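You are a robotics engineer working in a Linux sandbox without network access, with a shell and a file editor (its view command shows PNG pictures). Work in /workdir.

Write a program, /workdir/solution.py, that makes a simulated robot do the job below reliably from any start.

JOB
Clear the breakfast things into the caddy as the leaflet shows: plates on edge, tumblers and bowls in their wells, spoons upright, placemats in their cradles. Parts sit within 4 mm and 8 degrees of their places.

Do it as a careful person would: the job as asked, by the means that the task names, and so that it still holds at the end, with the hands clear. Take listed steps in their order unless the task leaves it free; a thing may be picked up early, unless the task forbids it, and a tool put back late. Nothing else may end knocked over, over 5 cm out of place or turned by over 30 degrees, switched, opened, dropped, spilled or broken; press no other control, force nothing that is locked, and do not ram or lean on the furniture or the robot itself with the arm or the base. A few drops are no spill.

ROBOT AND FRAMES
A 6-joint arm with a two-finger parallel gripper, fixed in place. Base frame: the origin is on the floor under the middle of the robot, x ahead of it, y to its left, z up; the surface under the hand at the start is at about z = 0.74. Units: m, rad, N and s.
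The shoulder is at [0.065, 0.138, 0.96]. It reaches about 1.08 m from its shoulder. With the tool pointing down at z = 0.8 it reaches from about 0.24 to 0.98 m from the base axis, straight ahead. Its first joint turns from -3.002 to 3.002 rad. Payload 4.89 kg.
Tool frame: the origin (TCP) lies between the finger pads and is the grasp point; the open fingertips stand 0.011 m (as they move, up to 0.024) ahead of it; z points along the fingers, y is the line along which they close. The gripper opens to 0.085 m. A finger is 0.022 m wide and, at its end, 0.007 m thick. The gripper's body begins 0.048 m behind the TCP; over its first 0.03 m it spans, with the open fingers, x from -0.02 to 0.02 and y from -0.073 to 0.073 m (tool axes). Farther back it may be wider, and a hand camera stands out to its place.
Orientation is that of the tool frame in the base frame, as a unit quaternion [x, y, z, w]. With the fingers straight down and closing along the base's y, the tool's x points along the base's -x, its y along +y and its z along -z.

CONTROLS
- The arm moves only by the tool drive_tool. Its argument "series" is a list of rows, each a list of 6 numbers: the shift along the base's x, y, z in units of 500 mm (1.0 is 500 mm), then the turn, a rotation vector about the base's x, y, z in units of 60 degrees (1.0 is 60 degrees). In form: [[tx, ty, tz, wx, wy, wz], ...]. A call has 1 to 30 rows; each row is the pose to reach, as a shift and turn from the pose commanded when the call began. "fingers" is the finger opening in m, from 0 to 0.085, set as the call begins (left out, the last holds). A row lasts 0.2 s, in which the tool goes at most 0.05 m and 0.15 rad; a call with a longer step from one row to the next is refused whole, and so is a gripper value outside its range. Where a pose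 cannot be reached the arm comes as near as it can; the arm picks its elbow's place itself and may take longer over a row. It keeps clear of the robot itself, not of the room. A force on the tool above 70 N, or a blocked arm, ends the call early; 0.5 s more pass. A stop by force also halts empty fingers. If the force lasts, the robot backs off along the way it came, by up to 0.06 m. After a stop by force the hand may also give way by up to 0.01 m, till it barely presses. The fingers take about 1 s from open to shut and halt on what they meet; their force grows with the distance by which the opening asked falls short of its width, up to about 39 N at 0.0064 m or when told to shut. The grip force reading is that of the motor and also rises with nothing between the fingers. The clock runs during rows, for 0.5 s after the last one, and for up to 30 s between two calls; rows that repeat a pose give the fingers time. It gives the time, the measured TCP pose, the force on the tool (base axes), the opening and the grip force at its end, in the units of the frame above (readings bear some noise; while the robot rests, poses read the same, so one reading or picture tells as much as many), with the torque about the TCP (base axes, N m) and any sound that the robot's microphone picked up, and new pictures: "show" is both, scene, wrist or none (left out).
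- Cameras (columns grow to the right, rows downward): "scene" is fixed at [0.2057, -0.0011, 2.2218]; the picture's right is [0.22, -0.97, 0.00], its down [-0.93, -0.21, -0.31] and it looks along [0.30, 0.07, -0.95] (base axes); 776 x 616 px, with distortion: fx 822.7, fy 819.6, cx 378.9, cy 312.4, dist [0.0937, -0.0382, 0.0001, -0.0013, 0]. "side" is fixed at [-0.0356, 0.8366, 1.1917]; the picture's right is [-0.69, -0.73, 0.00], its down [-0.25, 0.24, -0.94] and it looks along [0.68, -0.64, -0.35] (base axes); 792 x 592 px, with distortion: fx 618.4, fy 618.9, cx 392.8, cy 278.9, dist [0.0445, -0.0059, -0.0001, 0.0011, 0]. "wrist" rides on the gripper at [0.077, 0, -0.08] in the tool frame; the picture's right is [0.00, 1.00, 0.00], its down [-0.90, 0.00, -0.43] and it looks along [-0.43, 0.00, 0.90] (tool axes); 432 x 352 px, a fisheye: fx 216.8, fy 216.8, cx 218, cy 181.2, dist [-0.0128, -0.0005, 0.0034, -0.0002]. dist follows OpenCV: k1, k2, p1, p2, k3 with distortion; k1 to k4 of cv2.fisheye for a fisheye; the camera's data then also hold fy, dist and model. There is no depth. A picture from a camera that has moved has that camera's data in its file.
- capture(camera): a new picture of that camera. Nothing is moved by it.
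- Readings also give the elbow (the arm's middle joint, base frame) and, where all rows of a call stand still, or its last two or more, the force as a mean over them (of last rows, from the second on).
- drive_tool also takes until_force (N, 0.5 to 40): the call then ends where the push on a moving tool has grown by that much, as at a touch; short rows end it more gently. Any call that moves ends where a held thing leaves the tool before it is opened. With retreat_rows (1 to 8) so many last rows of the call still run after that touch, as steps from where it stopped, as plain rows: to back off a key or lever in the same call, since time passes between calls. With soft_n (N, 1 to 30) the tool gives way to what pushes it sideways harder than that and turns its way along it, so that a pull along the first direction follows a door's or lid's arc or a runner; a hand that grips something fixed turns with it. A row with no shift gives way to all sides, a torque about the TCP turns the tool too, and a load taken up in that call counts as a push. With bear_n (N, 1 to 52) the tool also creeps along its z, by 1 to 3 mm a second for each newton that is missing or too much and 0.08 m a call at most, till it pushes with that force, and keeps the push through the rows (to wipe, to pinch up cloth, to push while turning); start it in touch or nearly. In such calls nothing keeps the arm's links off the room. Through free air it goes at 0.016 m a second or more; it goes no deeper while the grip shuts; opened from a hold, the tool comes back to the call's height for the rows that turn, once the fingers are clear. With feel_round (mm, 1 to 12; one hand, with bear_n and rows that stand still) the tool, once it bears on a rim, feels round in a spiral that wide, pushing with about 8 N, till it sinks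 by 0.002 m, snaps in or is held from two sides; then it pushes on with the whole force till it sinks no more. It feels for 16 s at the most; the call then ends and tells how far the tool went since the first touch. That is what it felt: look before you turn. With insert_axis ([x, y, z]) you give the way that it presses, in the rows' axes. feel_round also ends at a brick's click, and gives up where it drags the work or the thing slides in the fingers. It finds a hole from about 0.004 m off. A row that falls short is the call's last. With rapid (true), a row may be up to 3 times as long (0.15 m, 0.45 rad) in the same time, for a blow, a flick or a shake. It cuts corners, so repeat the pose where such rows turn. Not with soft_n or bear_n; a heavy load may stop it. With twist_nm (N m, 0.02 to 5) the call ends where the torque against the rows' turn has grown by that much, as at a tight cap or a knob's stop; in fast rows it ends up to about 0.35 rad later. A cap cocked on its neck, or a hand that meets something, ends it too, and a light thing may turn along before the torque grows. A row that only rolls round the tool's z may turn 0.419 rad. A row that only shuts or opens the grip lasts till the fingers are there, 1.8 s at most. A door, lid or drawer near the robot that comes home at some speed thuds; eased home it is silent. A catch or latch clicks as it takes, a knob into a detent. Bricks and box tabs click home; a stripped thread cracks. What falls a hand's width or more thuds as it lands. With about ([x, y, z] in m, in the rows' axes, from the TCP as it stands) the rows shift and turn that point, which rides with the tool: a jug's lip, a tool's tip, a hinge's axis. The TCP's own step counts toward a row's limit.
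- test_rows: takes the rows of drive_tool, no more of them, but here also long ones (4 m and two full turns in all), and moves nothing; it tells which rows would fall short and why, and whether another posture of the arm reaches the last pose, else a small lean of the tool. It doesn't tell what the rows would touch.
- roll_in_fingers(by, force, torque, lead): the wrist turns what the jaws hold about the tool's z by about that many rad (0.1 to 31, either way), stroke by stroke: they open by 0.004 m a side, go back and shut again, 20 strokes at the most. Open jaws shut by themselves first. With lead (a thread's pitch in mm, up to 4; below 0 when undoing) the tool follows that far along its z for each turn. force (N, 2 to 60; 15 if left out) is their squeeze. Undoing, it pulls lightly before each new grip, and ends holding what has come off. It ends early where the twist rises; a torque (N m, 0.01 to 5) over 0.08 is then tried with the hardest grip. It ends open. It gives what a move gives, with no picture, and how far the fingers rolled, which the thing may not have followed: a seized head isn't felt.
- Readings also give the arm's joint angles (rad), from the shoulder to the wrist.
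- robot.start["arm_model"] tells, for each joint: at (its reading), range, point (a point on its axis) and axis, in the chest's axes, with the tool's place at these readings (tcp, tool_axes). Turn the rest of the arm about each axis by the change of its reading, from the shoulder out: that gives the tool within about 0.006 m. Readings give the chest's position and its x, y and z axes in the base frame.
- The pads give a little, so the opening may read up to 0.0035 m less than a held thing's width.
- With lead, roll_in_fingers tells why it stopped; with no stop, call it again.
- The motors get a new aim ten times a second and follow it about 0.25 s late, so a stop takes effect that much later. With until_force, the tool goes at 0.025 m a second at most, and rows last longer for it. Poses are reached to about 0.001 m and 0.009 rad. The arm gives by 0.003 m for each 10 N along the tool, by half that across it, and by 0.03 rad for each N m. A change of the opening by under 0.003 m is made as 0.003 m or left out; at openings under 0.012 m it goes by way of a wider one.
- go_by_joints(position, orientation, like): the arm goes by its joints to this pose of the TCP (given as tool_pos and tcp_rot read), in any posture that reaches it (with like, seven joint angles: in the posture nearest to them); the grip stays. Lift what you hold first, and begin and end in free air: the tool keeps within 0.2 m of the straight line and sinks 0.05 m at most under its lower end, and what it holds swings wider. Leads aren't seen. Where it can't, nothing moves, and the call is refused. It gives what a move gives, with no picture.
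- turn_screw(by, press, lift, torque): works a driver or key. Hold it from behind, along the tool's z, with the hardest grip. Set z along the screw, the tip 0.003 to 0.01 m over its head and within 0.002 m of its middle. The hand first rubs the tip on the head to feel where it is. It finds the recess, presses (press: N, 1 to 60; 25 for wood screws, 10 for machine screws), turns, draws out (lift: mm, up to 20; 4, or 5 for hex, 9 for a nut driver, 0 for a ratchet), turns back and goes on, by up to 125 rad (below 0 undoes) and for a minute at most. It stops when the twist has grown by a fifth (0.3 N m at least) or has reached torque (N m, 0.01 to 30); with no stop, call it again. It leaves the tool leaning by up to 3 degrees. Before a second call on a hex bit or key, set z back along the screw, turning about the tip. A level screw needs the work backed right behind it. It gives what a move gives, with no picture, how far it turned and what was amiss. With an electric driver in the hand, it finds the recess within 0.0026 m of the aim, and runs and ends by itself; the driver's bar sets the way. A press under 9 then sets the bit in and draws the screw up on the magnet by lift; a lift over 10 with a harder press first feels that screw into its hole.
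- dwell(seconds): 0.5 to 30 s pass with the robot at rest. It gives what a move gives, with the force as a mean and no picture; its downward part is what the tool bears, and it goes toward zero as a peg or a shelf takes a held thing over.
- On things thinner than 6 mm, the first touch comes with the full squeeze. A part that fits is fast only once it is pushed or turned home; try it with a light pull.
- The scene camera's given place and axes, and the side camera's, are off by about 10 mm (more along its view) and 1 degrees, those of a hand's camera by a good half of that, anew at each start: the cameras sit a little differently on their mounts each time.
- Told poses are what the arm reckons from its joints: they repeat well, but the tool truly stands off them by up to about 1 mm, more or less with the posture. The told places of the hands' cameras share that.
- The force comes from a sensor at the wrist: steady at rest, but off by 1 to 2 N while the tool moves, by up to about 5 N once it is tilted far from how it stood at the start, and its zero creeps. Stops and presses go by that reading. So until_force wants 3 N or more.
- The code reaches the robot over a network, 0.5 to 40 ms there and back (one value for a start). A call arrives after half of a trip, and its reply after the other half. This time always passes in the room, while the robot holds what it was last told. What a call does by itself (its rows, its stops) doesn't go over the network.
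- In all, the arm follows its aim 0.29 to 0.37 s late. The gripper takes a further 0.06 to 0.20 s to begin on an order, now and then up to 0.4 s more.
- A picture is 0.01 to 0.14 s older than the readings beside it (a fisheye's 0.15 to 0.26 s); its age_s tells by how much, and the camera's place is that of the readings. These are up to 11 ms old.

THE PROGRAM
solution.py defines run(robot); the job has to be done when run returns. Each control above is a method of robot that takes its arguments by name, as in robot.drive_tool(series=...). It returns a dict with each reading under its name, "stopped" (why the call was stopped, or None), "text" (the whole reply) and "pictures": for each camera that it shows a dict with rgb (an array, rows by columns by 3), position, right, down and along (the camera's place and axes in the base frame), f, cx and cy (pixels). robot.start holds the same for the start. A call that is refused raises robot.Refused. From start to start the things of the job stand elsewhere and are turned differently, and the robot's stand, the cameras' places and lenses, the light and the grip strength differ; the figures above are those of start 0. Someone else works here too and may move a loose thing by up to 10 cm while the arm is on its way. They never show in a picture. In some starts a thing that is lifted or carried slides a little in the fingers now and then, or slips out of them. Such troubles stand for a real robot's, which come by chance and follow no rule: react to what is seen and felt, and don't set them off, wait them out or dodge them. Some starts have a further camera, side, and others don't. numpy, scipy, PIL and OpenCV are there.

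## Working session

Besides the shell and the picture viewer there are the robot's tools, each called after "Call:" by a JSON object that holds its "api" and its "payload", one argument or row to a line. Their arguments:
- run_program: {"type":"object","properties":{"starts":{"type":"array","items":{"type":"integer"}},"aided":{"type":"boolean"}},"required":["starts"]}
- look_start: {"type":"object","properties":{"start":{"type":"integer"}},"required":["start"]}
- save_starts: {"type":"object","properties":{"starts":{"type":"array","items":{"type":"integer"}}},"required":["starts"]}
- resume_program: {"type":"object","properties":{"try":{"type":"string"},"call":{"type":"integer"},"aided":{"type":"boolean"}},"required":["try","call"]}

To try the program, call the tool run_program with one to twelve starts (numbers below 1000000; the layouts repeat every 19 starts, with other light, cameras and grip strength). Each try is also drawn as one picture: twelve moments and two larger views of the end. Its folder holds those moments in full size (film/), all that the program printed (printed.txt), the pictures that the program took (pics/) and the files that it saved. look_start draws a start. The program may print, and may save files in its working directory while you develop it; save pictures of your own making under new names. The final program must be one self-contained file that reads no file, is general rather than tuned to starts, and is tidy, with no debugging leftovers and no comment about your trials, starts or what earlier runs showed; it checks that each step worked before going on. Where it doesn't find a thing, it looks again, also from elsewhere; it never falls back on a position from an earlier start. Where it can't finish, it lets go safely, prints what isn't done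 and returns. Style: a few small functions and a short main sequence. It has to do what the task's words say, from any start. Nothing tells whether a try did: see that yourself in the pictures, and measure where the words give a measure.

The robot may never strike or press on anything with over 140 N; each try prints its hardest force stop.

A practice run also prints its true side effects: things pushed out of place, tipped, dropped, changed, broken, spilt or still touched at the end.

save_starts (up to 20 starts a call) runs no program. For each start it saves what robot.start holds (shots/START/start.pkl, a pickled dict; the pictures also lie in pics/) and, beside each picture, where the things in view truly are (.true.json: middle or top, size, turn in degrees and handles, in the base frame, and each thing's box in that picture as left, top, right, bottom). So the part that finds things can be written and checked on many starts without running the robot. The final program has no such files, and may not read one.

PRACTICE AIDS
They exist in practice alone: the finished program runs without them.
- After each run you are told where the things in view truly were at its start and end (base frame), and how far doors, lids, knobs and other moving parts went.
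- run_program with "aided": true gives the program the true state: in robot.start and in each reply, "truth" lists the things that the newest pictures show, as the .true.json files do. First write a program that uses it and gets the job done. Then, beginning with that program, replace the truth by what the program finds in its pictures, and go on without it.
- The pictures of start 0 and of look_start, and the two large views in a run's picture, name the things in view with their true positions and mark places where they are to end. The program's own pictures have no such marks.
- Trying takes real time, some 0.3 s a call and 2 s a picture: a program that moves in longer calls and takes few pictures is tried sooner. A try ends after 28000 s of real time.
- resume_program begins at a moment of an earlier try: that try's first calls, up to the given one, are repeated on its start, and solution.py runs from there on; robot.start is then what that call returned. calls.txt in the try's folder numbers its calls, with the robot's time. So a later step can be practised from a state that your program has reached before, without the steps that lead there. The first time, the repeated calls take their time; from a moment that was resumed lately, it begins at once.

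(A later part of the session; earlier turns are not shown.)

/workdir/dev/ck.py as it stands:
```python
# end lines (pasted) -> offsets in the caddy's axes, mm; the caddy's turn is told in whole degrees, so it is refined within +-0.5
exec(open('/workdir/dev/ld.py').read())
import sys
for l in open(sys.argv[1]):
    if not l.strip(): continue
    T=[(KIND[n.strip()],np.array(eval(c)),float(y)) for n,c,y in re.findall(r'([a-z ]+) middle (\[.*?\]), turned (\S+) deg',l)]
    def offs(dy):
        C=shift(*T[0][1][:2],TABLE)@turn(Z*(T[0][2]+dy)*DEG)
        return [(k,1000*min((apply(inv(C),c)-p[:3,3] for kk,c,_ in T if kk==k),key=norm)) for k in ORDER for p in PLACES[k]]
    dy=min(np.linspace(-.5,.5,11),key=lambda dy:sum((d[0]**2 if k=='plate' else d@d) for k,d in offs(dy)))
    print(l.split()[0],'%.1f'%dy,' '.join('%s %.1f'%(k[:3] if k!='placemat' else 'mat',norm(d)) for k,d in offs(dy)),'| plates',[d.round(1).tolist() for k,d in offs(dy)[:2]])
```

```bash
cd /workdir && cat > dev/e029.txt <<'EOF'
115 : clearing caddy middle [0.641, 0.028, 0.784], turned -90.0 degrees; breakfast plate middle [0.749, 0.112, 0.841], turned -91.0 degrees; steel curry bowl middle [0.656, -0.03, 0.771], turned -26.0 degrees; steel tumbler middle [0.735, -0.029, 0.794], turned -26.0 degrees; breakfast spoon middle [0.647, 0.151, 0.824], turned 9.0 degrees; rolled placemat middle [0.535, 0.026, 0.769], turned -89.0 degrees; breakfast plate middle [0.717, 0.111, 0.841], turned 90.0 degrees; steel curry bowl middle [0.657, -0.108, 0.771], turned -91.0 degrees; steel tumbler middle [0.736, -0.108, 0.794], turned -95.0 degrees; breakfast spoon middle [0.647, 0.073, 0.824], turned 5.0 degrees; rolled placemat middle [0.587, 0.026, 0.769], turned 91.0 degrees
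116 : clearing caddy middle [0.635, 0.035, 0.784], turned -89.0 degrees; breakfast plate middle [0.742, 0.122, 0.841], turned -89.0 degrees; steel curry bowl middle [0.653, -0.022, 0.771], turned 150.0 degrees; steel tumbler middle [0.73, -0.021, 0.794], turned -157.0 degrees; breakfast spoon middle [0.639, 0.16, 0.824], turned 10.0 degrees; rolled placemat middle [0.53, 0.034, 0.769], turned 91.0 degrees; breakfast plate middle [0.71, 0.124, 0.841], turned -92.0 degrees; steel curry bowl middle [0.654, -0.101, 0.771], turned -87.0 degrees; steel tumbler middle [0.732, -0.098, 0.794], turned -86.0 degrees; breakfast spoon middle [0.643, 0.081, 0.824], turned 7.0 degrees; rolled placemat middle [0.582, 0.035, 0.769], turned 91.0 degrees
117 : clearing caddy middle [0.724, 0.024, 0.784], turned -91.0 degrees; breakfast plate middle [0.834, 0.108, 0.841], turned -99.0 degrees; steel curry bowl middle [0.739, -0.035, 0.771], turned 31.0 degrees; steel tumbler middle [0.817, -0.035, 0.794], turned 154.0 degrees; breakfast spoon middle [0.733, 0.148, 0.824], turned 9.0 degrees; rolled placemat middle [0.617, 0.025, 0.769], turned -91.0 degrees; breakfast plate middle [0.802, 0.106, 0.841], turned 85.0 degrees; steel curry bowl middle [0.737, -0.114, 0.771], turned -76.0 degrees; steel tumbler middle [0.816, -0.114, 0.794], turned -107.0 degrees; breakfast spoon middle [0.732, 0.067, 0.824], turned 2.0 degrees; rolled placemat middle [0.67, 0.025, 0.769], turned 89.0 degrees
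118 : clearing caddy middle [0.71, 0.182, 0.784], turned -90.0 degrees; breakfast plate middle [0.819, 0.267, 0.841], turned 113.0 degrees; steel curry bowl middle [0.727, 0.125, 0.771], turned -22.0 degrees; steel tumbler middle [0.804, 0.124, 0.794], turned 127.0 degrees; breakfast spoon middle [0.717, 0.307, 0.824], turned 10.0 degrees; rolled placemat middle [0.606, 0.183, 0.769], turned 91.0 degrees; breakfast plate middle [0.788, 0.267, 0.841], turned 87.0 degrees; steel curry bowl middle [0.727, 0.046, 0.771], turned -88.0 degrees; steel tumbler middle [0.805, 0.046, 0.794], turned -91.0 degrees; breakfast spoon middle [0.718, 0.228, 0.824], turned 2.0 degrees; rolled placemat middle [0.658, 0.181, 0.769], turned 91.0 degrees
126 : clearing caddy middle [0.731, 0.068, 0.784], turned -88.0 degrees; breakfast plate middle [0.838, 0.156, 0.841], turned -96.0 degrees; steel curry bowl middle [0.752, -0.067, 0.771], turned -83.0 degrees; steel tumbler middle [0.827, 0.014, 0.794], turned -90.0 degrees; breakfast spoon middle [0.734, 0.192, 0.824], turned 11.0 degrees; rolled placemat middle [0.625, 0.065, 0.769], turned -88.0 degrees; breakfast plate middle [0.806, 0.156, 0.841], turned 95.0 degrees; steel curry bowl middle [0.749, 0.011, 0.771], turned -77.0 degrees; steel tumbler middle [0.829, -0.065, 0.794], turned 31.0 degrees; breakfast spoon middle [0.736, 0.114, 0.825], turned -178.0 degrees; rolled placemat middle [0.678, 0.067, 0.769], turned 92.0 degrees
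127 : clearing caddy middle [0.757, 0.07, 0.784], turned -90.0 degrees; breakfast plate middle [0.867, 0.155, 0.841], turned -91.0 degrees; steel curry bowl middle [0.775, 0.012, 0.771], turned 148.0 degrees; steel tumbler middle [0.853, 0.013, 0.794], turned -112.0 degrees; breakfast spoon middle [0.765, 0.194, 0.824], turned 11.0 degrees; rolled placemat middle [0.651, 0.07, 0.769], turned 90.0 degrees; breakfast plate middle [0.835, 0.155, 0.841], turned 90.0 degrees; steel curry bowl middle [0.775, -0.067, 0.771], turned -88.0 degrees; steel tumbler middle [0.851, -0.065, 0.794], turned -91.0 degrees; breakfast spoon middle [0.765, 0.115, 0.824], turned 4.0 degrees; rolled placemat middle [0.706, 0.07, 0.769], turned 90.0 degrees
EOF
python3 dev/ck.py dev/e029.txt; cat solution.py | sed -n 1,260p
```

```text
115 0.2 pla 2.5 pla 3.1 tum 0.4 tum 0.6 bow 1.3 bow 0.6 spo 1.7 spo 1.1 mat 1.8 mat 1.7 | plates [[1.4, 1.9, -0.8], [2.3, 1.9, -0.8]]
116 0.3 pla 2.7 pla 3.5 tum 0.8 tum 1.2 bow 0.7 bow 0.2 spo 0.5 spo 2.4 mat 1.5 mat 1.6 | plates [[0.4, 2.5, -0.8], [-2.3, 2.6, -0.8]]
117 0.0 pla 2.4 pla 2.8 tum 0.3 tum 0.5 bow 1.2 bow 1.6 spo 0.5 spo 1.4 mat 0.4 mat 1.6 | plates [[-0.9, 2.1, -0.8], [1.7, 2.2, -0.8]]
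118 0.1 pla 2.9 pla 3.8 tum 0.7 tum 0.8 bow 1.0 bow 0.8 spo 0.6 spo 1.8 mat 2.0 mat 2.1 | plates [[0.2, 2.7, -0.8], [0.1, 3.7, -0.8]]
126 -0.1 pla 3.6 pla 3.6 tum 0.5 tum 0.6 bow 0.2 bow 0.9 spo 0.7 spo 1.6 mat 1.1 mat 0.7 | plates [[0.6, 3.5, -0.8], [-0.5, 3.5, -0.8]]
127 0.3 pla 4.2 pla 4.1 tum 1.7 tum 1.1 bow 1.8 bow 1.5 spo 1.7 spo 1.3 mat 2.8 mat 0.7 | plates [[0.6, 4.0, -0.8], [0.4, 4.0, -0.8]]
"""Clears the breakfast things into the caddy in the leaflet's order: plates, tumblers, bowls,
spoons, placemats.

The hand camera finds the caddy and the things by their outlines. Each thing is then looked at
once more, grasped, carried low, set down by feel and checked in its place. After any setback
the robot looks again and goes on from what it finds. The main sequence is `run`, at the end.
"""
from functools import cache
from itertools import islice, product

import cv2
import numpy as np
from scipy.spatial.transform import Rotation

TABLE = 0.74
X, Y, Z = np.eye(3)
DEG = np.pi / 180


# ---------------------------------------------------------------- poses (4 x 4 matrices)

def shift(x=0.0, y=0.0, z=0.0):
    pose = np.eye(4)
    pose[:3, 3] = x, y, z
    return pose


def turn(vector):
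    pose = np.eye(4)
    pose[:3, :3] = Rotation.from_rotvec(vector).as_matrix()
    return pose


def apply(pose, points):
    return np.asarray(points) @ pose[:3, :3].T + pose[:3, 3]


def rotvec(pose):
    return Rotation.from_matrix(pose[:3, :3]).as_rotvec()


def nudge(pose, six):
    """The pose, shifted and turned in its own axes."""
    return pose @ shift(*six[:3]) @ turn(six[3:6])


def unit(vectors):
    return vectors / (np.linalg.norm(vectors, axis=-1, keepdims=True) + 1e-12)


inv, norm = np.linalg.inv, np.linalg.norm
DOWN = turn(Y * np.pi)


# ---------------------------------------------------------------- the arm's build

SHOULDER = np.array([0.06, 0.0, 0.96])
UPPER_ARM, FOREARM, SIDE_STEP, WRIST_LINK, TOOL_LENGTH = 0.4246, 0.392, 0.134, 0.1, 0.242


def posture(tool):
    """For a tool pose: the angles (base, pitch, bend, roll) that orient it, the places of the
    arm's last housings, and how much reach is to spare (below zero: out of reach)."""
    wrist = tool[:3, 3] - TOOL_LENGTH * tool[:3, 2]
    x, y, _ = wrist - SHOULDER
    base = np.arctan2(y, x) - np.arcsin(SIDE_STEP / max(np.hypot(x, y), SIDE_STEP))
    local = turn(-Z * base) @ tool @ DOWN
    pitch, bend, roll = Rotation.from_matrix(local[:3, :3]).as_euler("YXZ")
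    side = turn(Z * base)[:3, 1]
    link = (turn(Z * base) @ turn(Y * pitch))[:3, 0]
    forearm_end = wrist - WRIST_LINK * link - SIDE_STEP * side
    stretch = norm(forearm_end - SHOULDER)
    spare = min(UPPER_ARM + FOREARM - 0.012 - stretch, stretch - 0.17,
                0.3 * (2.95 - abs(roll)), 0.3 * (1.36 - bend), 1.2 + bend, 0.3 * (1.75 - abs(pitch)))
    aim = (forearm_end - SHOULDER) / stretch
    lift = np.arccos(np.clip((UPPER_ARM ** 2 + stretch ** 2 - FOREARM ** 2) / (2 * UPPER_ARM * stretch), -1, 1))
    elbow = SHOULDER + UPPER_ARM * (aim * np.cos(lift) + np.cross(aim, side) * np.sin(lift))
    housings = [wrist, wrist - WRIST_LINK * link, *np.linspace(forearm_end, elbow, 5)[:3]]
    return np.array([base, pitch, bend, roll]), housings, spare


def fingertips(opening):
    """How far the fingertips stand ahead of the TCP."""
    return np.sqrt(0.05715 ** 2 - (opening / 2 - 0.0052) ** 2) - 0.0325


def balls(tool, opening):
    """Balls (x, y, z, radius) that cover the fingers, the hand, its camera and the forearm."""
    tip, pad = fingertips(opening), opening / 2
    hand = [(0, 0, z, 0.045) for z in (-0.095, -0.13, -0.165)] + [(0.085, 0, -0.088, 0.026), (-0.04, 0, -0.1, 0.025)]
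    for s in (-1, 1):
        hand += [(x, s * (pad + 0.002), tip - back, 0.005) for x in (-0.006, 0.006) for back in (0.005, 0.015)]
        hand += [(0, s * (pad + 0.004), tip - 0.028, 0.012), (0, s * (pad + 0.014), tip - 0.046, 0.017),
                 (0, s * (0.047 + 0.17 * pad), -0.045 - 0.5 * pad, 0.019), (0, s * (0.025 + 0.6 * pad), -0.035, 0.019)]
    hand = np.array(hand)
    return np.vstack([np.c_[apply(tool, hand[:, :3]), hand[:, 3]], np.c_[posture(tool)[1], np.full(5, 0.065)]])


def clearance(covers, things):
    """The least gap from a set of balls (or from each of many sets) to the things and the table.
    The fingers' small balls may go right down to the table."""
    middles, radii = covers[..., :3], covers[..., 3]
    gaps = middles[..., 2] - TABLE
    gaps = np.where((radii > 0) & (radii < 0.018), radii + 20 * (gaps - radii + 0.0025), gaps)
    for thing in things:
        near = norm(middles - thing.pose[:3, 3], axis=-1) < SPAN[thing.kind] + radii + 0.03
        if near.any():
            gaps[near] = np.minimum(gaps[near], distance([thing], middles[near]))
    return (gaps - radii).min(-1)


def merit(tool, opening, things):
    """How good a tool pose is; below zero it is out of reach or touches something."""
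    angles, _, spare = posture(tool)
    if spare < 0:
        return spare - 1
    gap = clearance(balls(tool, opening), things)
    return gap - 0.001 if gap < 0.001 else min(gap, 0.02) + 0.15 * min(spare, 0.04) + 0.0004 * (np.pi - abs(angles[3]))


# ---------------------------------------------------------------- the things' shapes
# A thing's origin is its middle and its z axis is its long or round axis. The caddy's origin is on
# the table, with x to the right and y to the back as in the leaflet's view from above.
# An outline is a table of rows: point, outward normal, tint. The tint weighs the logarithms
# of red, green and blue so that their sum is higher inside the outline than outside.

STEEL, RED, WOOD = np.array([-0.7, 0, 1.0]), np.array([1.0, -1, 0]), np.array([0, 1.3, -0.3])
CANE, PAPER = np.array([1.5, 0, -0.5]), np.array([0, 0, 1.0])
LYING = turn(Y * 90 * DEG)


def line(start, end, normal, tint, step=0.005):
    count = max(2, int(norm(np.subtract(end, start)) / step))
    points = np.linspace(start, end, 2 * count + 1)[1::2]
    return np.hstack([points, np.tile([*normal, *tint], (count, 1))])


def oblong(x0, x1, y0, y1, z, tint, step=0.005):
    corners = [(x0, y0, z), (x1, y0, z), (x1, y1, z), (x0, y1, z), (x0, y0, z)]
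    return np.vstack([line(a, b, n, tint, step) for a, b, n in zip(corners, corners[1:], (-Y, X, Y, -X))])


def oval(x, y, z, radii, tint, count=48):
    angles = np.arange(count) * 2 * np.pi / count
    rays, radii = np.c_[np.cos(angles), np.sin(angles), 0 * angles], np.r_[radii * np.ones(2), 1]
    return np.hstack([rays * radii + (x, y, z), unit(rays / radii), np.tile(tint, (count, 1))])


def turned(spin, *parts):
    """The parts of an outline, joined and turned."""
    rows = np.vstack(parts)
    return np.hstack([apply(spin, rows[:, :3]), apply(spin, rows[:, 3:6]), rows[:, 6:]])


def toppled(half, foot, mouth):
    """The outline of a cup on its side, from half its height and its two radii: the two sides,
    the rim, and the upper half of the foot, whose underside only mirrors the table."""
    sides = [line((0, foot * s, -half), (0, (mouth - 0.0015) * s, half), Y * s, STEEL, 0.004) for s in (-1, 1)]
    base, rim = oval(0, 0, -half, foot, STEEL, 32)[10:23], oval(0, 0, half, mouth, STEEL, 48)
    base[:, 3:6], rim[:, 3:6] = unit(0.2 * base[:, 3:6] - Z), unit(rim[:, 3:6] + Z)
    return np.vstack([*sides, base, rim])


def block(x0, x1, y0, y1, z0, z1, rounding=0.0):
    """A solid: middle, half sizes, and the radius of its corners round z."""
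    return [(x0 + x1) / 2, (y0 + y1) / 2, (z0 + z1) / 2, (x1 - x0) / 2, (y1 - y0) / 2, (z1 - z0) / 2, rounding]


def drum(radius, z0, z1):
    return block(-radius, radius, -radius, radius, z0, z1, radius)


WELLS_X, HOLES_X, HOLES_Y = (0.0575, 0.1363), (-0.1245, -0.0445), 0.0071
CADDY_BLOCKS = [(-0.18, 0.18, -0.132, 0.132, 0, 0.01), (0.015, 0.1792, -0.0256, 0.1305, 0, 0.034),
                (-0.15, -0.02, -0.0096, 0.0244, 0, 0.05), (-0.1565, -0.1455, -0.131, -0.028, 0, 0.034),
                (0.1458, 0.1568, -0.131, -0.028, 0, 0.034)]
CADDY_BLOCKS += [(x - 0.0097, x + 0.0097, *ys, 0, 0.03) for x in (-0.1, 0.1003)
                 for ys in ((-0.1312, -0.1256), (-0.0857, -0.0739), (-0.0337, -0.028))]
RACK = (-0.18, 0.01, 0.0545, 0.126, 0, 0.088)

OUTLINES = {
    "caddy": np.vstack([oblong(*b[:4], b[5], WOOD) for b in CADDY_BLOCKS]
                       + [oval(x, y, 0.034, r, -WOOD) for x in WELLS_X for y, r in ((0.094, 0.0261), (0.016, 0.0342))]
                       + [oval(x, HOLES_Y, 0.05, 0.0074, -WOOD, 16) for x in HOLES_X]),
    "leaflet": np.vstack([line((-0.21, -0.095, 0), (0.21, -0.095, 0), -Y, PAPER, 0.01)]
                         + [line((0.21 * s, 0.6 * z - 0.11, z), (0.21 * s, 0.6 * z - 0.08, z), X * s, PAPER, 0.003)
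                            for s in (-1, 1) for z in (0.02, 0.05, 0.085)]),
    "plate": oval(0, 0, 0.0095, 0.09, STEEL, 96),
    "racked": np.vstack([np.roll(oval(0, 0, 0.0095, 0.09, STEEL, 96), 5, 0)[:59],  # rim, and back edge of the wall
                         [[*row[:3], *-unit(row[3:6] + 2.5 * Z), *STEEL]
                          for row in oval(0, 0, -0.01, 0.082, STEEL, 96)[8:41]]]),
    "tumbler": oval(0, 0, 0.042, 0.029, STEEL),
    "bowl": oval(0, 0, 0.0185, 0.037, STEEL),
    "spoon": turned(inv(LYING), oblong(-0.0725, 0.0115, -0.006, 0.006, 0, RED, 0.002),
                    oval(0.0515, 0, 0, (0.021, 0.0135), STEEL, 32)),
    "standing": np.vstack([line((0, 0.006 * s, -0.03), (0, 0.006 * s, 0.01), Y * s, RED, 0.002) for s in (-1, 1)]),
    "placemat": turned(inv(LYING),
                       *[line((-0.125, 0.0175 * s, 0), (0.125, 0.0175 * s, 0), Y * s, CANE) for s in (-1, 1)],
                       *[line((x * s, -0.007, 0.017), (x * s, 0.007, 0.017), X * s * side, -STEEL, 0.0015)
                         for s in (-1, 1) for x, side in ((0.0045, -1), (0.128, 1))]),
    "toppled tumbler": toppled(0.042, 0.0218, 0.029),
    "toppled bowl": toppled(0.0185, 0.025, 0.037),
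}
CUPS = ("tumbler", "bowl")
SLENDER = ("spoon", "standing", "placemat", "toppled tumbler", "toppled bowl")
SOLIDS = {
    "caddy": [block(*b) for b in CADDY_BLOCKS + [RACK]],
    "leaflet": [block(-0.215, 0.215, -0.1 + 0.6 * z, 0.1, z, z + 0.03) for z in np.arange(0, 0.26, 0.03)],
    "plate": [drum(0.09, -0.01, 0.01)],
    "tumbler": [drum(0.029, -0.0425, 0.0425)],
    "bowl": [drum(0.037, -0.019, 0.019)],
    "spoon": [drum(0.006, -0.0725, 0.03), block(-0.004, 0.004, -0.0135, 0.0135, 0.03, 0.0725)],
    "placemat": [drum(0.0175, -0.14, 0.14)],
}
RESTING = {"caddy": shift(), "leaflet": shift(), "plate": shift(z=0.01), "tumbler": shift(z=0.0425),
           "bowl": shift(z=0.019), "spoon": shift(z=0.006) @ LYING, "placemat": shift(z=0.0175) @ LYING,
           "toppled tumbler": shift(z=0.0265) @ turn(Y * 86.5 * DEG),
           "toppled bowl": shift(z=0.03) @ turn(Y * 73 * DEG)}


class Thing:
    def __init__(self, kind, pose):
        self.kind, self.pose = kind, pose

    @property
    def aspect(self):
        """The name of the outline that it shows."""
        if self.kind == "plate" and self.pose[2, 1] > 0.98 and self.pose[2, 3] < TABLE + 0.12:
            return "racked"
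        if self.kind == "spoon" and self.pose[2, 2] > 0.98 and self.pose[2, 3] < TABLE + 0.1:
            return "standing"
        return f"toppled {self.kind}" if self.kind in CUPS and self.pose[2, 2] < 0.6 else self.kind

    @property
    def resting(self):
        """Whether it lies squarely on the table."""
        rest = shift(z=TABLE) @ RESTING.get(self.aspect, shift())
        tilt = np.arccos(0.9999 * self.pose[2, 2]) - np.arccos(rest[2, 2])
        return abs(self.pose[2, 3] - rest[2, 3]) < 0.003 and abs(tilt) < 0.04

    def core(self):
        """Points along its axis, well inside it."""
        length = max(abs(solid[2]) + solid[5] for solid in SOLIDS[self.kind]) - 0.005
        return apply(self.pose, np.linspace(-length * Z, length * Z, 15))

    def surface(self):
        """Points that span its solids."""
        points = []
        for *middle, x, y, z, rounding in SOLIDS[self.kind]:
            ring = oval(0, 0, 0, x, Z, 4 + int(200 * x)) if rounding else oblong(-x, x, -y, y, 0, Z, 0.015)
            points += [ring[:, :3] + middle + Z * level for level in np.linspace(-z, z, 2 + int(z / 0.015))]
        return apply(self.pose, np.vstack(points))


SPAN = {kind: norm(Thing(kind, shift()).surface(), axis=1).max() for kind in SOLIDS}


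def distance(things, points):
    """How far each point is from the nearest of these things (below zero: inside one)."""
    nearest = np.full(points.shape[:-1], np.inf)
```

View /workdir/runs/029_start118/film.png

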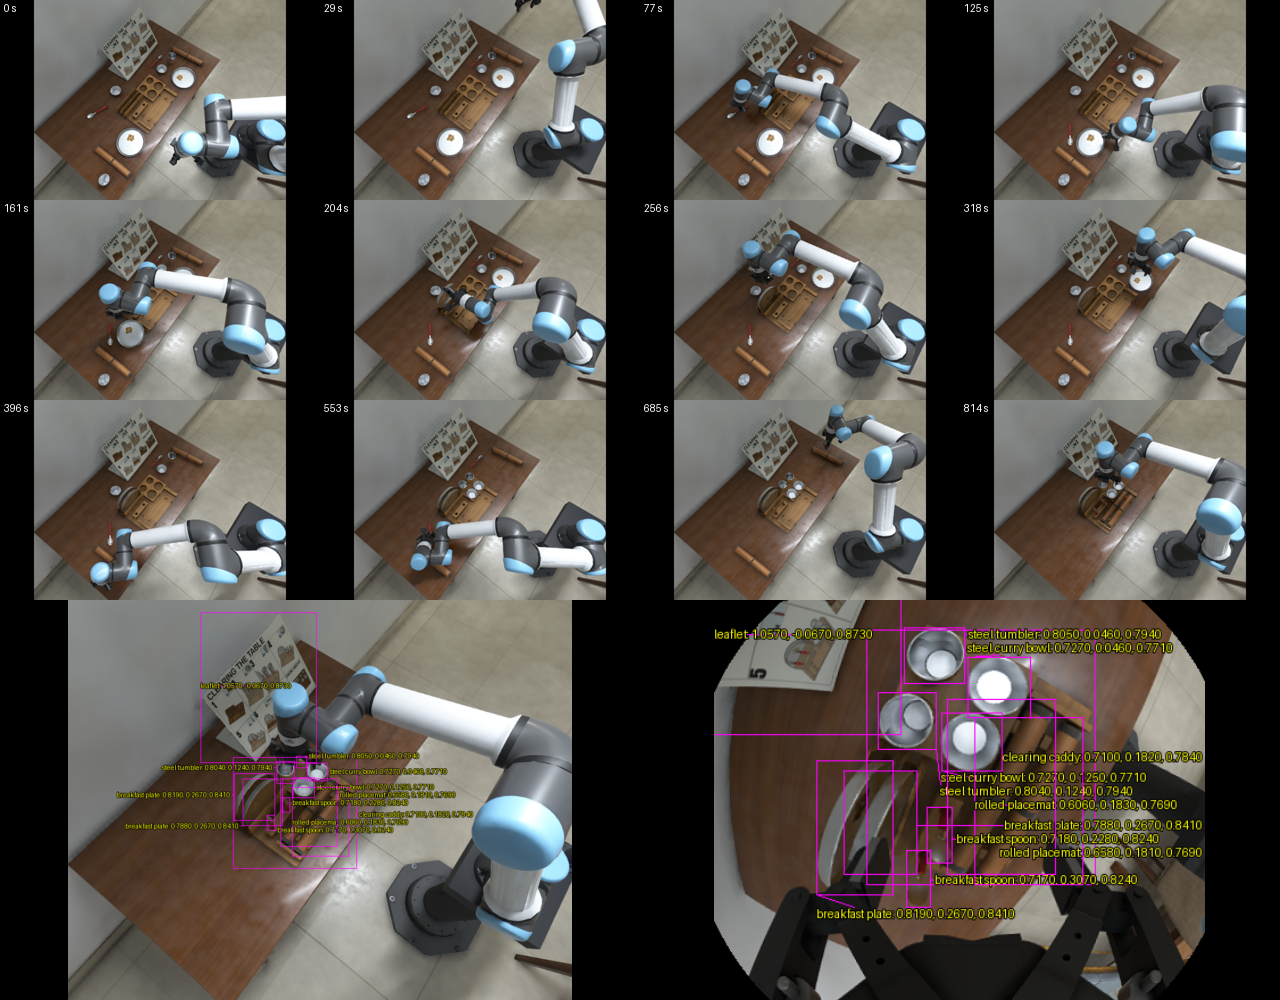

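Call:
{"api": "run_program", "payload": {
  "starts": [119,120,121,122,123,124,125]
}}

```text
start 119: the program ran to its end; ended at 597 s after 254 calls; force stops 0; side effects: none; picture: runs/030_start119/film.png
truly, at the start (base frame, m): clearing caddy middle [0.608, 0.12, 0.784], turned -90.0 degrees; breakfast plate middle [0.491, 0.422, 0.75], turned -7.0 degrees; steel curry bowl middle [0.852, 0.259, 0.759], turned 87.0 degrees; steel tumbler middle [0.692, 0.423, 0.782], turned -82.0 degrees; breakfast spoon middle [0.788, 0.44, 0.746], turned 119.0 degrees; rolled placemat middle [0.548, 0.598, 0.757], turned 3.0 degrees; breakfast plate middle [0.525, -0.185, 0.75], turned -20.0 degrees; steel curry bowl middle [0.692, -0.142, 0.759], turned -94.0 degrees; steel tumbler middle [0.692, -0.24, 0.782], turned -69.0 degrees; breakfast spoon middle [0.774, -0.204, 0.746], turned -95.0 degrees; rolled placemat middle [0.575, -0.349, 0.757], turned -1.0 degrees
truly, at the end (base frame, m): clearing caddy middle [0.608, 0.12, 0.784], turned -90.0 degrees; breakfast plate middle [0.717, 0.207, 0.841], turned 82.0 degrees; steel curry bowl middle [0.624, 0.062, 0.771], turned 57.0 degrees; steel tumbler middle [0.702, 0.061, 0.794], turned -80.0 degrees; breakfast spoon middle [0.616, 0.244, 0.824], turned 11.0 degrees; rolled placemat middle [0.503, 0.12, 0.769], turned 90.0 degrees; breakfast plate middle [0.685, 0.205, 0.841], turned 91.0 degrees; steel curry bowl middle [0.624, -0.017, 0.771], turned -93.0 degrees; steel tumbler middle [0.701, -0.015, 0.794], turned -69.0 degrees; breakfast spoon middle [0.616, 0.165, 0.824], turned 7.0 degrees; rolled placemat middle [0.555, 0.121, 0.769], turned 90.0 degrees; leaflet middle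 [0.931, -0.026, 0.873], turned -86.0 degrees

start 120: the program ran to its end; ended at 702 s after 304 calls; force stops 0; side effects: none; picture: runs/030_start120/film.png
truly, at the start (base frame, m): clearing caddy middle [0.7, -0.016, 0.784], turned -89.0 degrees; breakfast plate middle [0.597, 0.28, 0.75], turned -2.0 degrees; steel curry bowl middle [0.749, 0.226, 0.759], turned -102.0 degrees; steel tumbler middle [1.008, 0.216, 0.782], turned -84.0 degrees; breakfast spoon middle [0.884, 0.285, 0.746], turned 82.0 degrees; rolled placemat middle [0.715, 0.446, 0.757], turned 3.0 degrees; breakfast plate middle [0.625, -0.335, 0.75], turned -20.0 degrees; steel curry bowl middle [0.899, -0.052, 0.759], turned 80.0 degrees; steel tumbler middle [0.793, -0.363, 0.782], turned -100.0 degrees; breakfast spoon middle [0.869, -0.308, 0.746], turned -95.0 degrees; rolled placemat middle [0.662, -0.514, 0.757], turned -4.0 degrees
truly, at the end (base frame, m): clearing caddy middle [0.7, -0.016, 0.784], turned -89.0 degrees; breakfast plate middle [0.809, 0.072, 0.841], turned -82.0 degrees; steel curry bowl middle [0.717, -0.151, 0.771], turned -105.0 degrees; steel tumbler middle [0.795, -0.071, 0.794], turned -26.0 degrees; breakfast spoon middle [0.705, 0.11, 0.824], turned 8.0 degrees; rolled placemat middle [0.594, -0.017, 0.769], turned 91.0 degrees; breakfast plate middle [0.777, 0.069, 0.841], turned -87.0 degrees; steel curry bowl middle [0.716, -0.072, 0.771], turned 129.0 degrees; steel tumbler middle [0.795, -0.15, 0.794], turned -102.0 degrees; breakfast spoon middle [0.706, 0.029, 0.824], turned 7.0 degrees; rolled placemat middle [0.647, -0.016, 0.769], turned 91.0 degrees; leaflet middle [1.054, -0.19, 0.873], turned -90.0 degrees
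Looking again: the spoon did not go in

start 121: the program ran to its end; ended at 659 s after 275 calls; force stops 0; side effects: none; picture: runs/030_start121/film.png
truly, at the start (base frame, m): clearing caddy middle [0.575, 0.179, 0.784], turned -93.0 degrees; breakfast plate middle [0.525, 0.475, 0.75], turned -90.0 degrees; steel curry bowl middle [0.678, 0.515, 0.759], turned 5.0 degrees; steel tumbler middle [0.849, 0.289, 0.782], turned -167.0 degrees; breakfast spoon middle [0.753, 0.395, 0.746], turned 89.0 degrees; rolled placemat middle [0.566, 0.618, 0.757], turned 3.0 degrees; breakfast plate middle [0.525, -0.135, 0.75], turned -20.0 degrees; steel curry bowl middle [0.688, -0.073, 0.759], turned -90.0 degrees; steel tumbler middle [0.689, -0.181, 0.782], turned -96.0 degrees; breakfast spoon middle [0.76, -0.065, 0.746], turned -91.0 degrees; rolled placemat middle [0.648, -0.334, 0.757], turned -9.0 degrees
truly, at the end (base frame, m): clearing caddy middle [0.575, 0.179, 0.784], turned -93.0 degrees; breakfast plate middle [0.689, 0.258, 0.841], turned -92.0 degrees; steel curry bowl middle [0.587, 0.121, 0.771], turned -7.0 degrees; steel tumbler middle [0.665, 0.115, 0.794], turned -172.0 degrees; breakfast spoon middle [0.59, 0.302, 0.824], turned 5.0 degrees; rolled placemat middle [0.47, 0.185, 0.769], turned 87.0 degrees; breakfast plate middle [0.657, 0.261, 0.841], turned 82.0 degrees; steel curry bowl middle [0.583, 0.041, 0.771], turned -87.0 degrees; steel tumbler middle [0.66, 0.039, 0.794], turned -93.0 degrees; breakfast spoon middle [0.585, 0.223, 0.824], turned 1.0 degrees; rolled placemat middle [0.522, 0.185, 0.769], turned 87.0 degrees; leaflet middle [0.941, -0.077, 0.873], turned -99.0 degrees
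Looking again: the tumbler has been moved

start 122: the program ran to its end; ended at 627 s after 263 calls; force stops 0; side effects: none; picture: runs/030_start122/film.png
truly, at the start (base frame, m): clearing caddy middle [0.559, -0.029, 0.784], turned 15.0 degrees; breakfast plate middle [0.453, 0.27, 0.75], turned -95.0 degrees; steel curry bowl middle [0.609, 0.277, 0.759], turned -80.0 degrees; steel tumbler middle [0.85, 0.142, 0.782], turned 164.0 degrees; breakfast spoon middle [0.733, 0.297, 0.746], turned 71.0 degrees; rolled placemat middle [0.596, 0.412, 0.757], turned 1.0 degrees; breakfast plate middle [0.475, -0.335, 0.75], turned -20.0 degrees; steel curry bowl middle [0.642, -0.3, 0.759], turned -92.0 degrees; steel tumbler middle [0.498, -0.584, 0.782], turned 147.0 degrees; breakfast spoon middle [0.73, -0.325, 0.746], turned -80.0 degrees; rolled placemat middle [0.515, -0.486, 0.757], turned 1.0 degrees
truly, at the end (base frame, m): clearing caddy middle [0.559, -0.029, 0.784], turned 15.0 degrees; breakfast plate middle [0.458, 0.025, 0.841], turned -161.0 degrees; steel curry bowl middle [0.686, 0.02, 0.771], turned -82.0 degrees; steel tumbler middle [0.665, 0.096, 0.794], turned 164.0 degrees; breakfast spoon middle [0.514, -0.035, 0.824], turned 110.0 degrees; rolled placemat middle [0.572, -0.081, 0.769], turned 15.0 degrees; breakfast plate middle [0.447, 0.055, 0.841], turned 16.0 degrees; steel curry bowl middle [0.61, 0.002, 0.771], turned -89.0 degrees; steel tumbler middle [0.592, 0.077, 0.794], turned 147.0 degrees; breakfast spoon middle [0.436, -0.053, 0.824], turned 111.0 degrees; rolled placemat middle [0.586, -0.132, 0.769], turned 15.0 degrees; leaflet middle [0.891, -0.156, 0.873], turned -93.0 degrees

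start 123: the program ran to its end; ended at 789 s after 366 calls; force stops 0; side effects: none; picture: runs/030_start123/film.png
truly, at the start (base frame, m): clearing caddy middle [0.52, -0.022, 0.784], turned -87.0 degrees; breakfast plate middle [0.457, 0.274, 0.75], turned -90.0 degrees; steel curry bowl middle [0.608, 0.231, 0.759], turned -92.0 degrees; steel tumbler middle [0.458, 0.515, 0.782], turned -30.0 degrees; breakfast spoon middle [0.782, 0.23, 0.746], turned 105.0 degrees; rolled placemat middle [0.562, 0.406, 0.757], turned 1.0 degrees; breakfast plate middle [0.442, -0.337, 0.75], turned 173.0 degrees; steel curry bowl middle [0.634, -0.298, 0.759], turned -89.0 degrees; steel tumbler middle [0.521, -0.569, 0.782], turned -9.0 degrees; breakfast spoon middle [0.715, -0.343, 0.746], turned -82.0 degrees; rolled placemat middle [0.533, -0.49, 0.757], turned -2.0 degrees
truly, at the end (base frame, m): clearing caddy middle [0.521, -0.022, 0.784], turned -88.0 degrees; breakfast plate middle [0.626, 0.069, 0.841], turned -92.0 degrees; steel curry bowl middle [0.539, -0.079, 0.771], turned -31.0 degrees; steel tumbler middle [0.617, -0.076, 0.794], turned 13.0 degrees; breakfast spoon middle [0.522, 0.103, 0.824], turned 13.0 degrees; rolled placemat middle [0.415, -0.026, 0.769], turned -87.0 degrees; breakfast plate middle [0.594, 0.068, 0.841], turned 97.0 degrees; steel curry bowl middle [0.543, -0.158, 0.771], turned -84.0 degrees; steel tumbler middle [0.62, -0.152, 0.794], turned -6.0 degrees; breakfast spoon middle [0.527, 0.023, 0.824], turned 12.0 degrees; rolled placemat middle [0.469, -0.023, 0.769], turned 93.0 degrees; leaflet middle [0.862, -0.247, 0.873], turned -91.0 degrees
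Looking again: stopped in row 7: the held thing left the tool; the commanded pose is now the measured one

start 124: the program ran to its end; ended at 787 s after 343 calls; force stops 0; side effects: none; picture: runs/030_start124/film.png
truly, at the start (base frame, m): clearing caddy middle [0.641, 0.075, 0.784], turned -88.0 degrees; breakfast plate middle [0.572, 0.372, 0.75], turned -95.0 degrees; steel curry bowl middle [0.687, 0.604, 0.759], turned 86.0 degrees; steel tumbler middle [0.897, 0.296, 0.782], turned 131.0 degrees; breakfast spoon middle [0.736, 0.37, 0.746], turned 94.0 degrees; rolled placemat middle [0.625, 0.512, 0.757], turned 0.0 degrees; breakfast plate middle [0.562, -0.225, 0.75], turned -93.0 degrees; steel curry bowl middle [0.735, -0.203, 0.759], turned -72.0 degrees; steel tumbler middle [0.74, -0.301, 0.782], turned -104.0 degrees; breakfast spoon middle [0.821, -0.234, 0.746], turned -93.0 degrees; rolled placemat middle [0.655, -0.407, 0.757], turned 6.0 degrees
truly, at the end (base frame, m): clearing caddy middle [0.641, 0.075, 0.784], turned -88.0 degrees; breakfast plate middle [0.748, 0.163, 0.841], turned -89.0 degrees; steel curry bowl middle [0.659, 0.017, 0.771], turned -26.0 degrees; steel tumbler middle [0.738, 0.021, 0.794], turned 135.0 degrees; breakfast spoon middle [0.644, 0.199, 0.824], turned 10.0 degrees; rolled placemat middle [0.535, 0.071, 0.769], turned -88.0 degrees; breakfast plate middle [0.716, 0.16, 0.841], turned -85.0 degrees; steel curry bowl middle [0.661, -0.062, 0.771], turned -73.0 degrees; steel tumbler middle [0.739, -0.058, 0.794], turned -100.0 degrees; breakfast spoon middle [0.646, 0.12, 0.824], turned -164.0 degrees; rolled placemat middle [0.589, 0.073, 0.769], turned 92.0 degrees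; leaflet middle [0.979, -0.156, 0.873], turned -90.0 degrees
Looking again: stopped in row 25: the held thing left the tool; the commanded pose is now the measured one
Looking again: stopped in row 10: the held thing left the tool; the commanded pose is now the measured one

start 125: the program ran to its end; ended at 680 s after 291 calls; force stops 0; side effects: none; picture: runs/030_start125/film.png
truly, at the start (base frame, m): clearing caddy middle [0.492, 0.082, 0.784], turned 88.0 degrees; breakfast plate middle [0.447, 0.383, 0.75], turned -91.0 degrees; steel curry bowl middle [0.864, 0.373, 0.759], turned -126.0 degrees; steel tumbler middle [0.601, 0.369, 0.782], turned -94.0 degrees; breakfast spoon middle [0.757, 0.298, 0.746], turned 95.0 degrees; rolled placemat middle [0.551, 0.54, 0.757], turned -6.0 degrees; breakfast plate middle [0.466, -0.216, 0.75], turned -6.0 degrees; steel curry bowl middle [0.634, -0.164, 0.759], turned -97.0 degrees; steel tumbler middle [0.636, -0.302, 0.782], turned -87.0 degrees; breakfast spoon middle [0.715, -0.217, 0.746], turned -88.0 degrees; rolled placemat middle [0.496, -0.421, 0.757], turned 19.0 degrees; leaflet middle [0.884, -0.047, 0.873], turned -99.0 degrees
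truly, at the end (base frame, m): clearing caddy middle [0.492, 0.082, 0.784], turned 88.0 degrees; breakfast plate middle [0.412, -0.001, 0.841], turned -91.0 degrees; steel curry bowl middle [0.481, 0.217, 0.771], turned -129.0 degrees; steel tumbler middle [0.403, 0.22, 0.794], turned -93.0 degrees; breakfast spoon middle [0.484, 0.037, 0.824], turned -173.0 degrees; rolled placemat middle [0.546, 0.08, 0.769], turned -92.0 degrees; breakfast plate middle [0.38, 0.0, 0.841], turned -84.0 degrees; steel curry bowl middle [0.478, 0.139, 0.771], turned -94.0 degrees; steel tumbler middle [0.4, 0.143, 0.794], turned -96.0 degrees; breakfast spoon middle [0.482, -0.042, 0.824], turned -173.0 degrees; rolled placemat middle [0.599, 0.079, 0.769], turned 88.0 degrees; leaflet middle [0.884, -0.047, 0.873], turned -99.0 degrees
```

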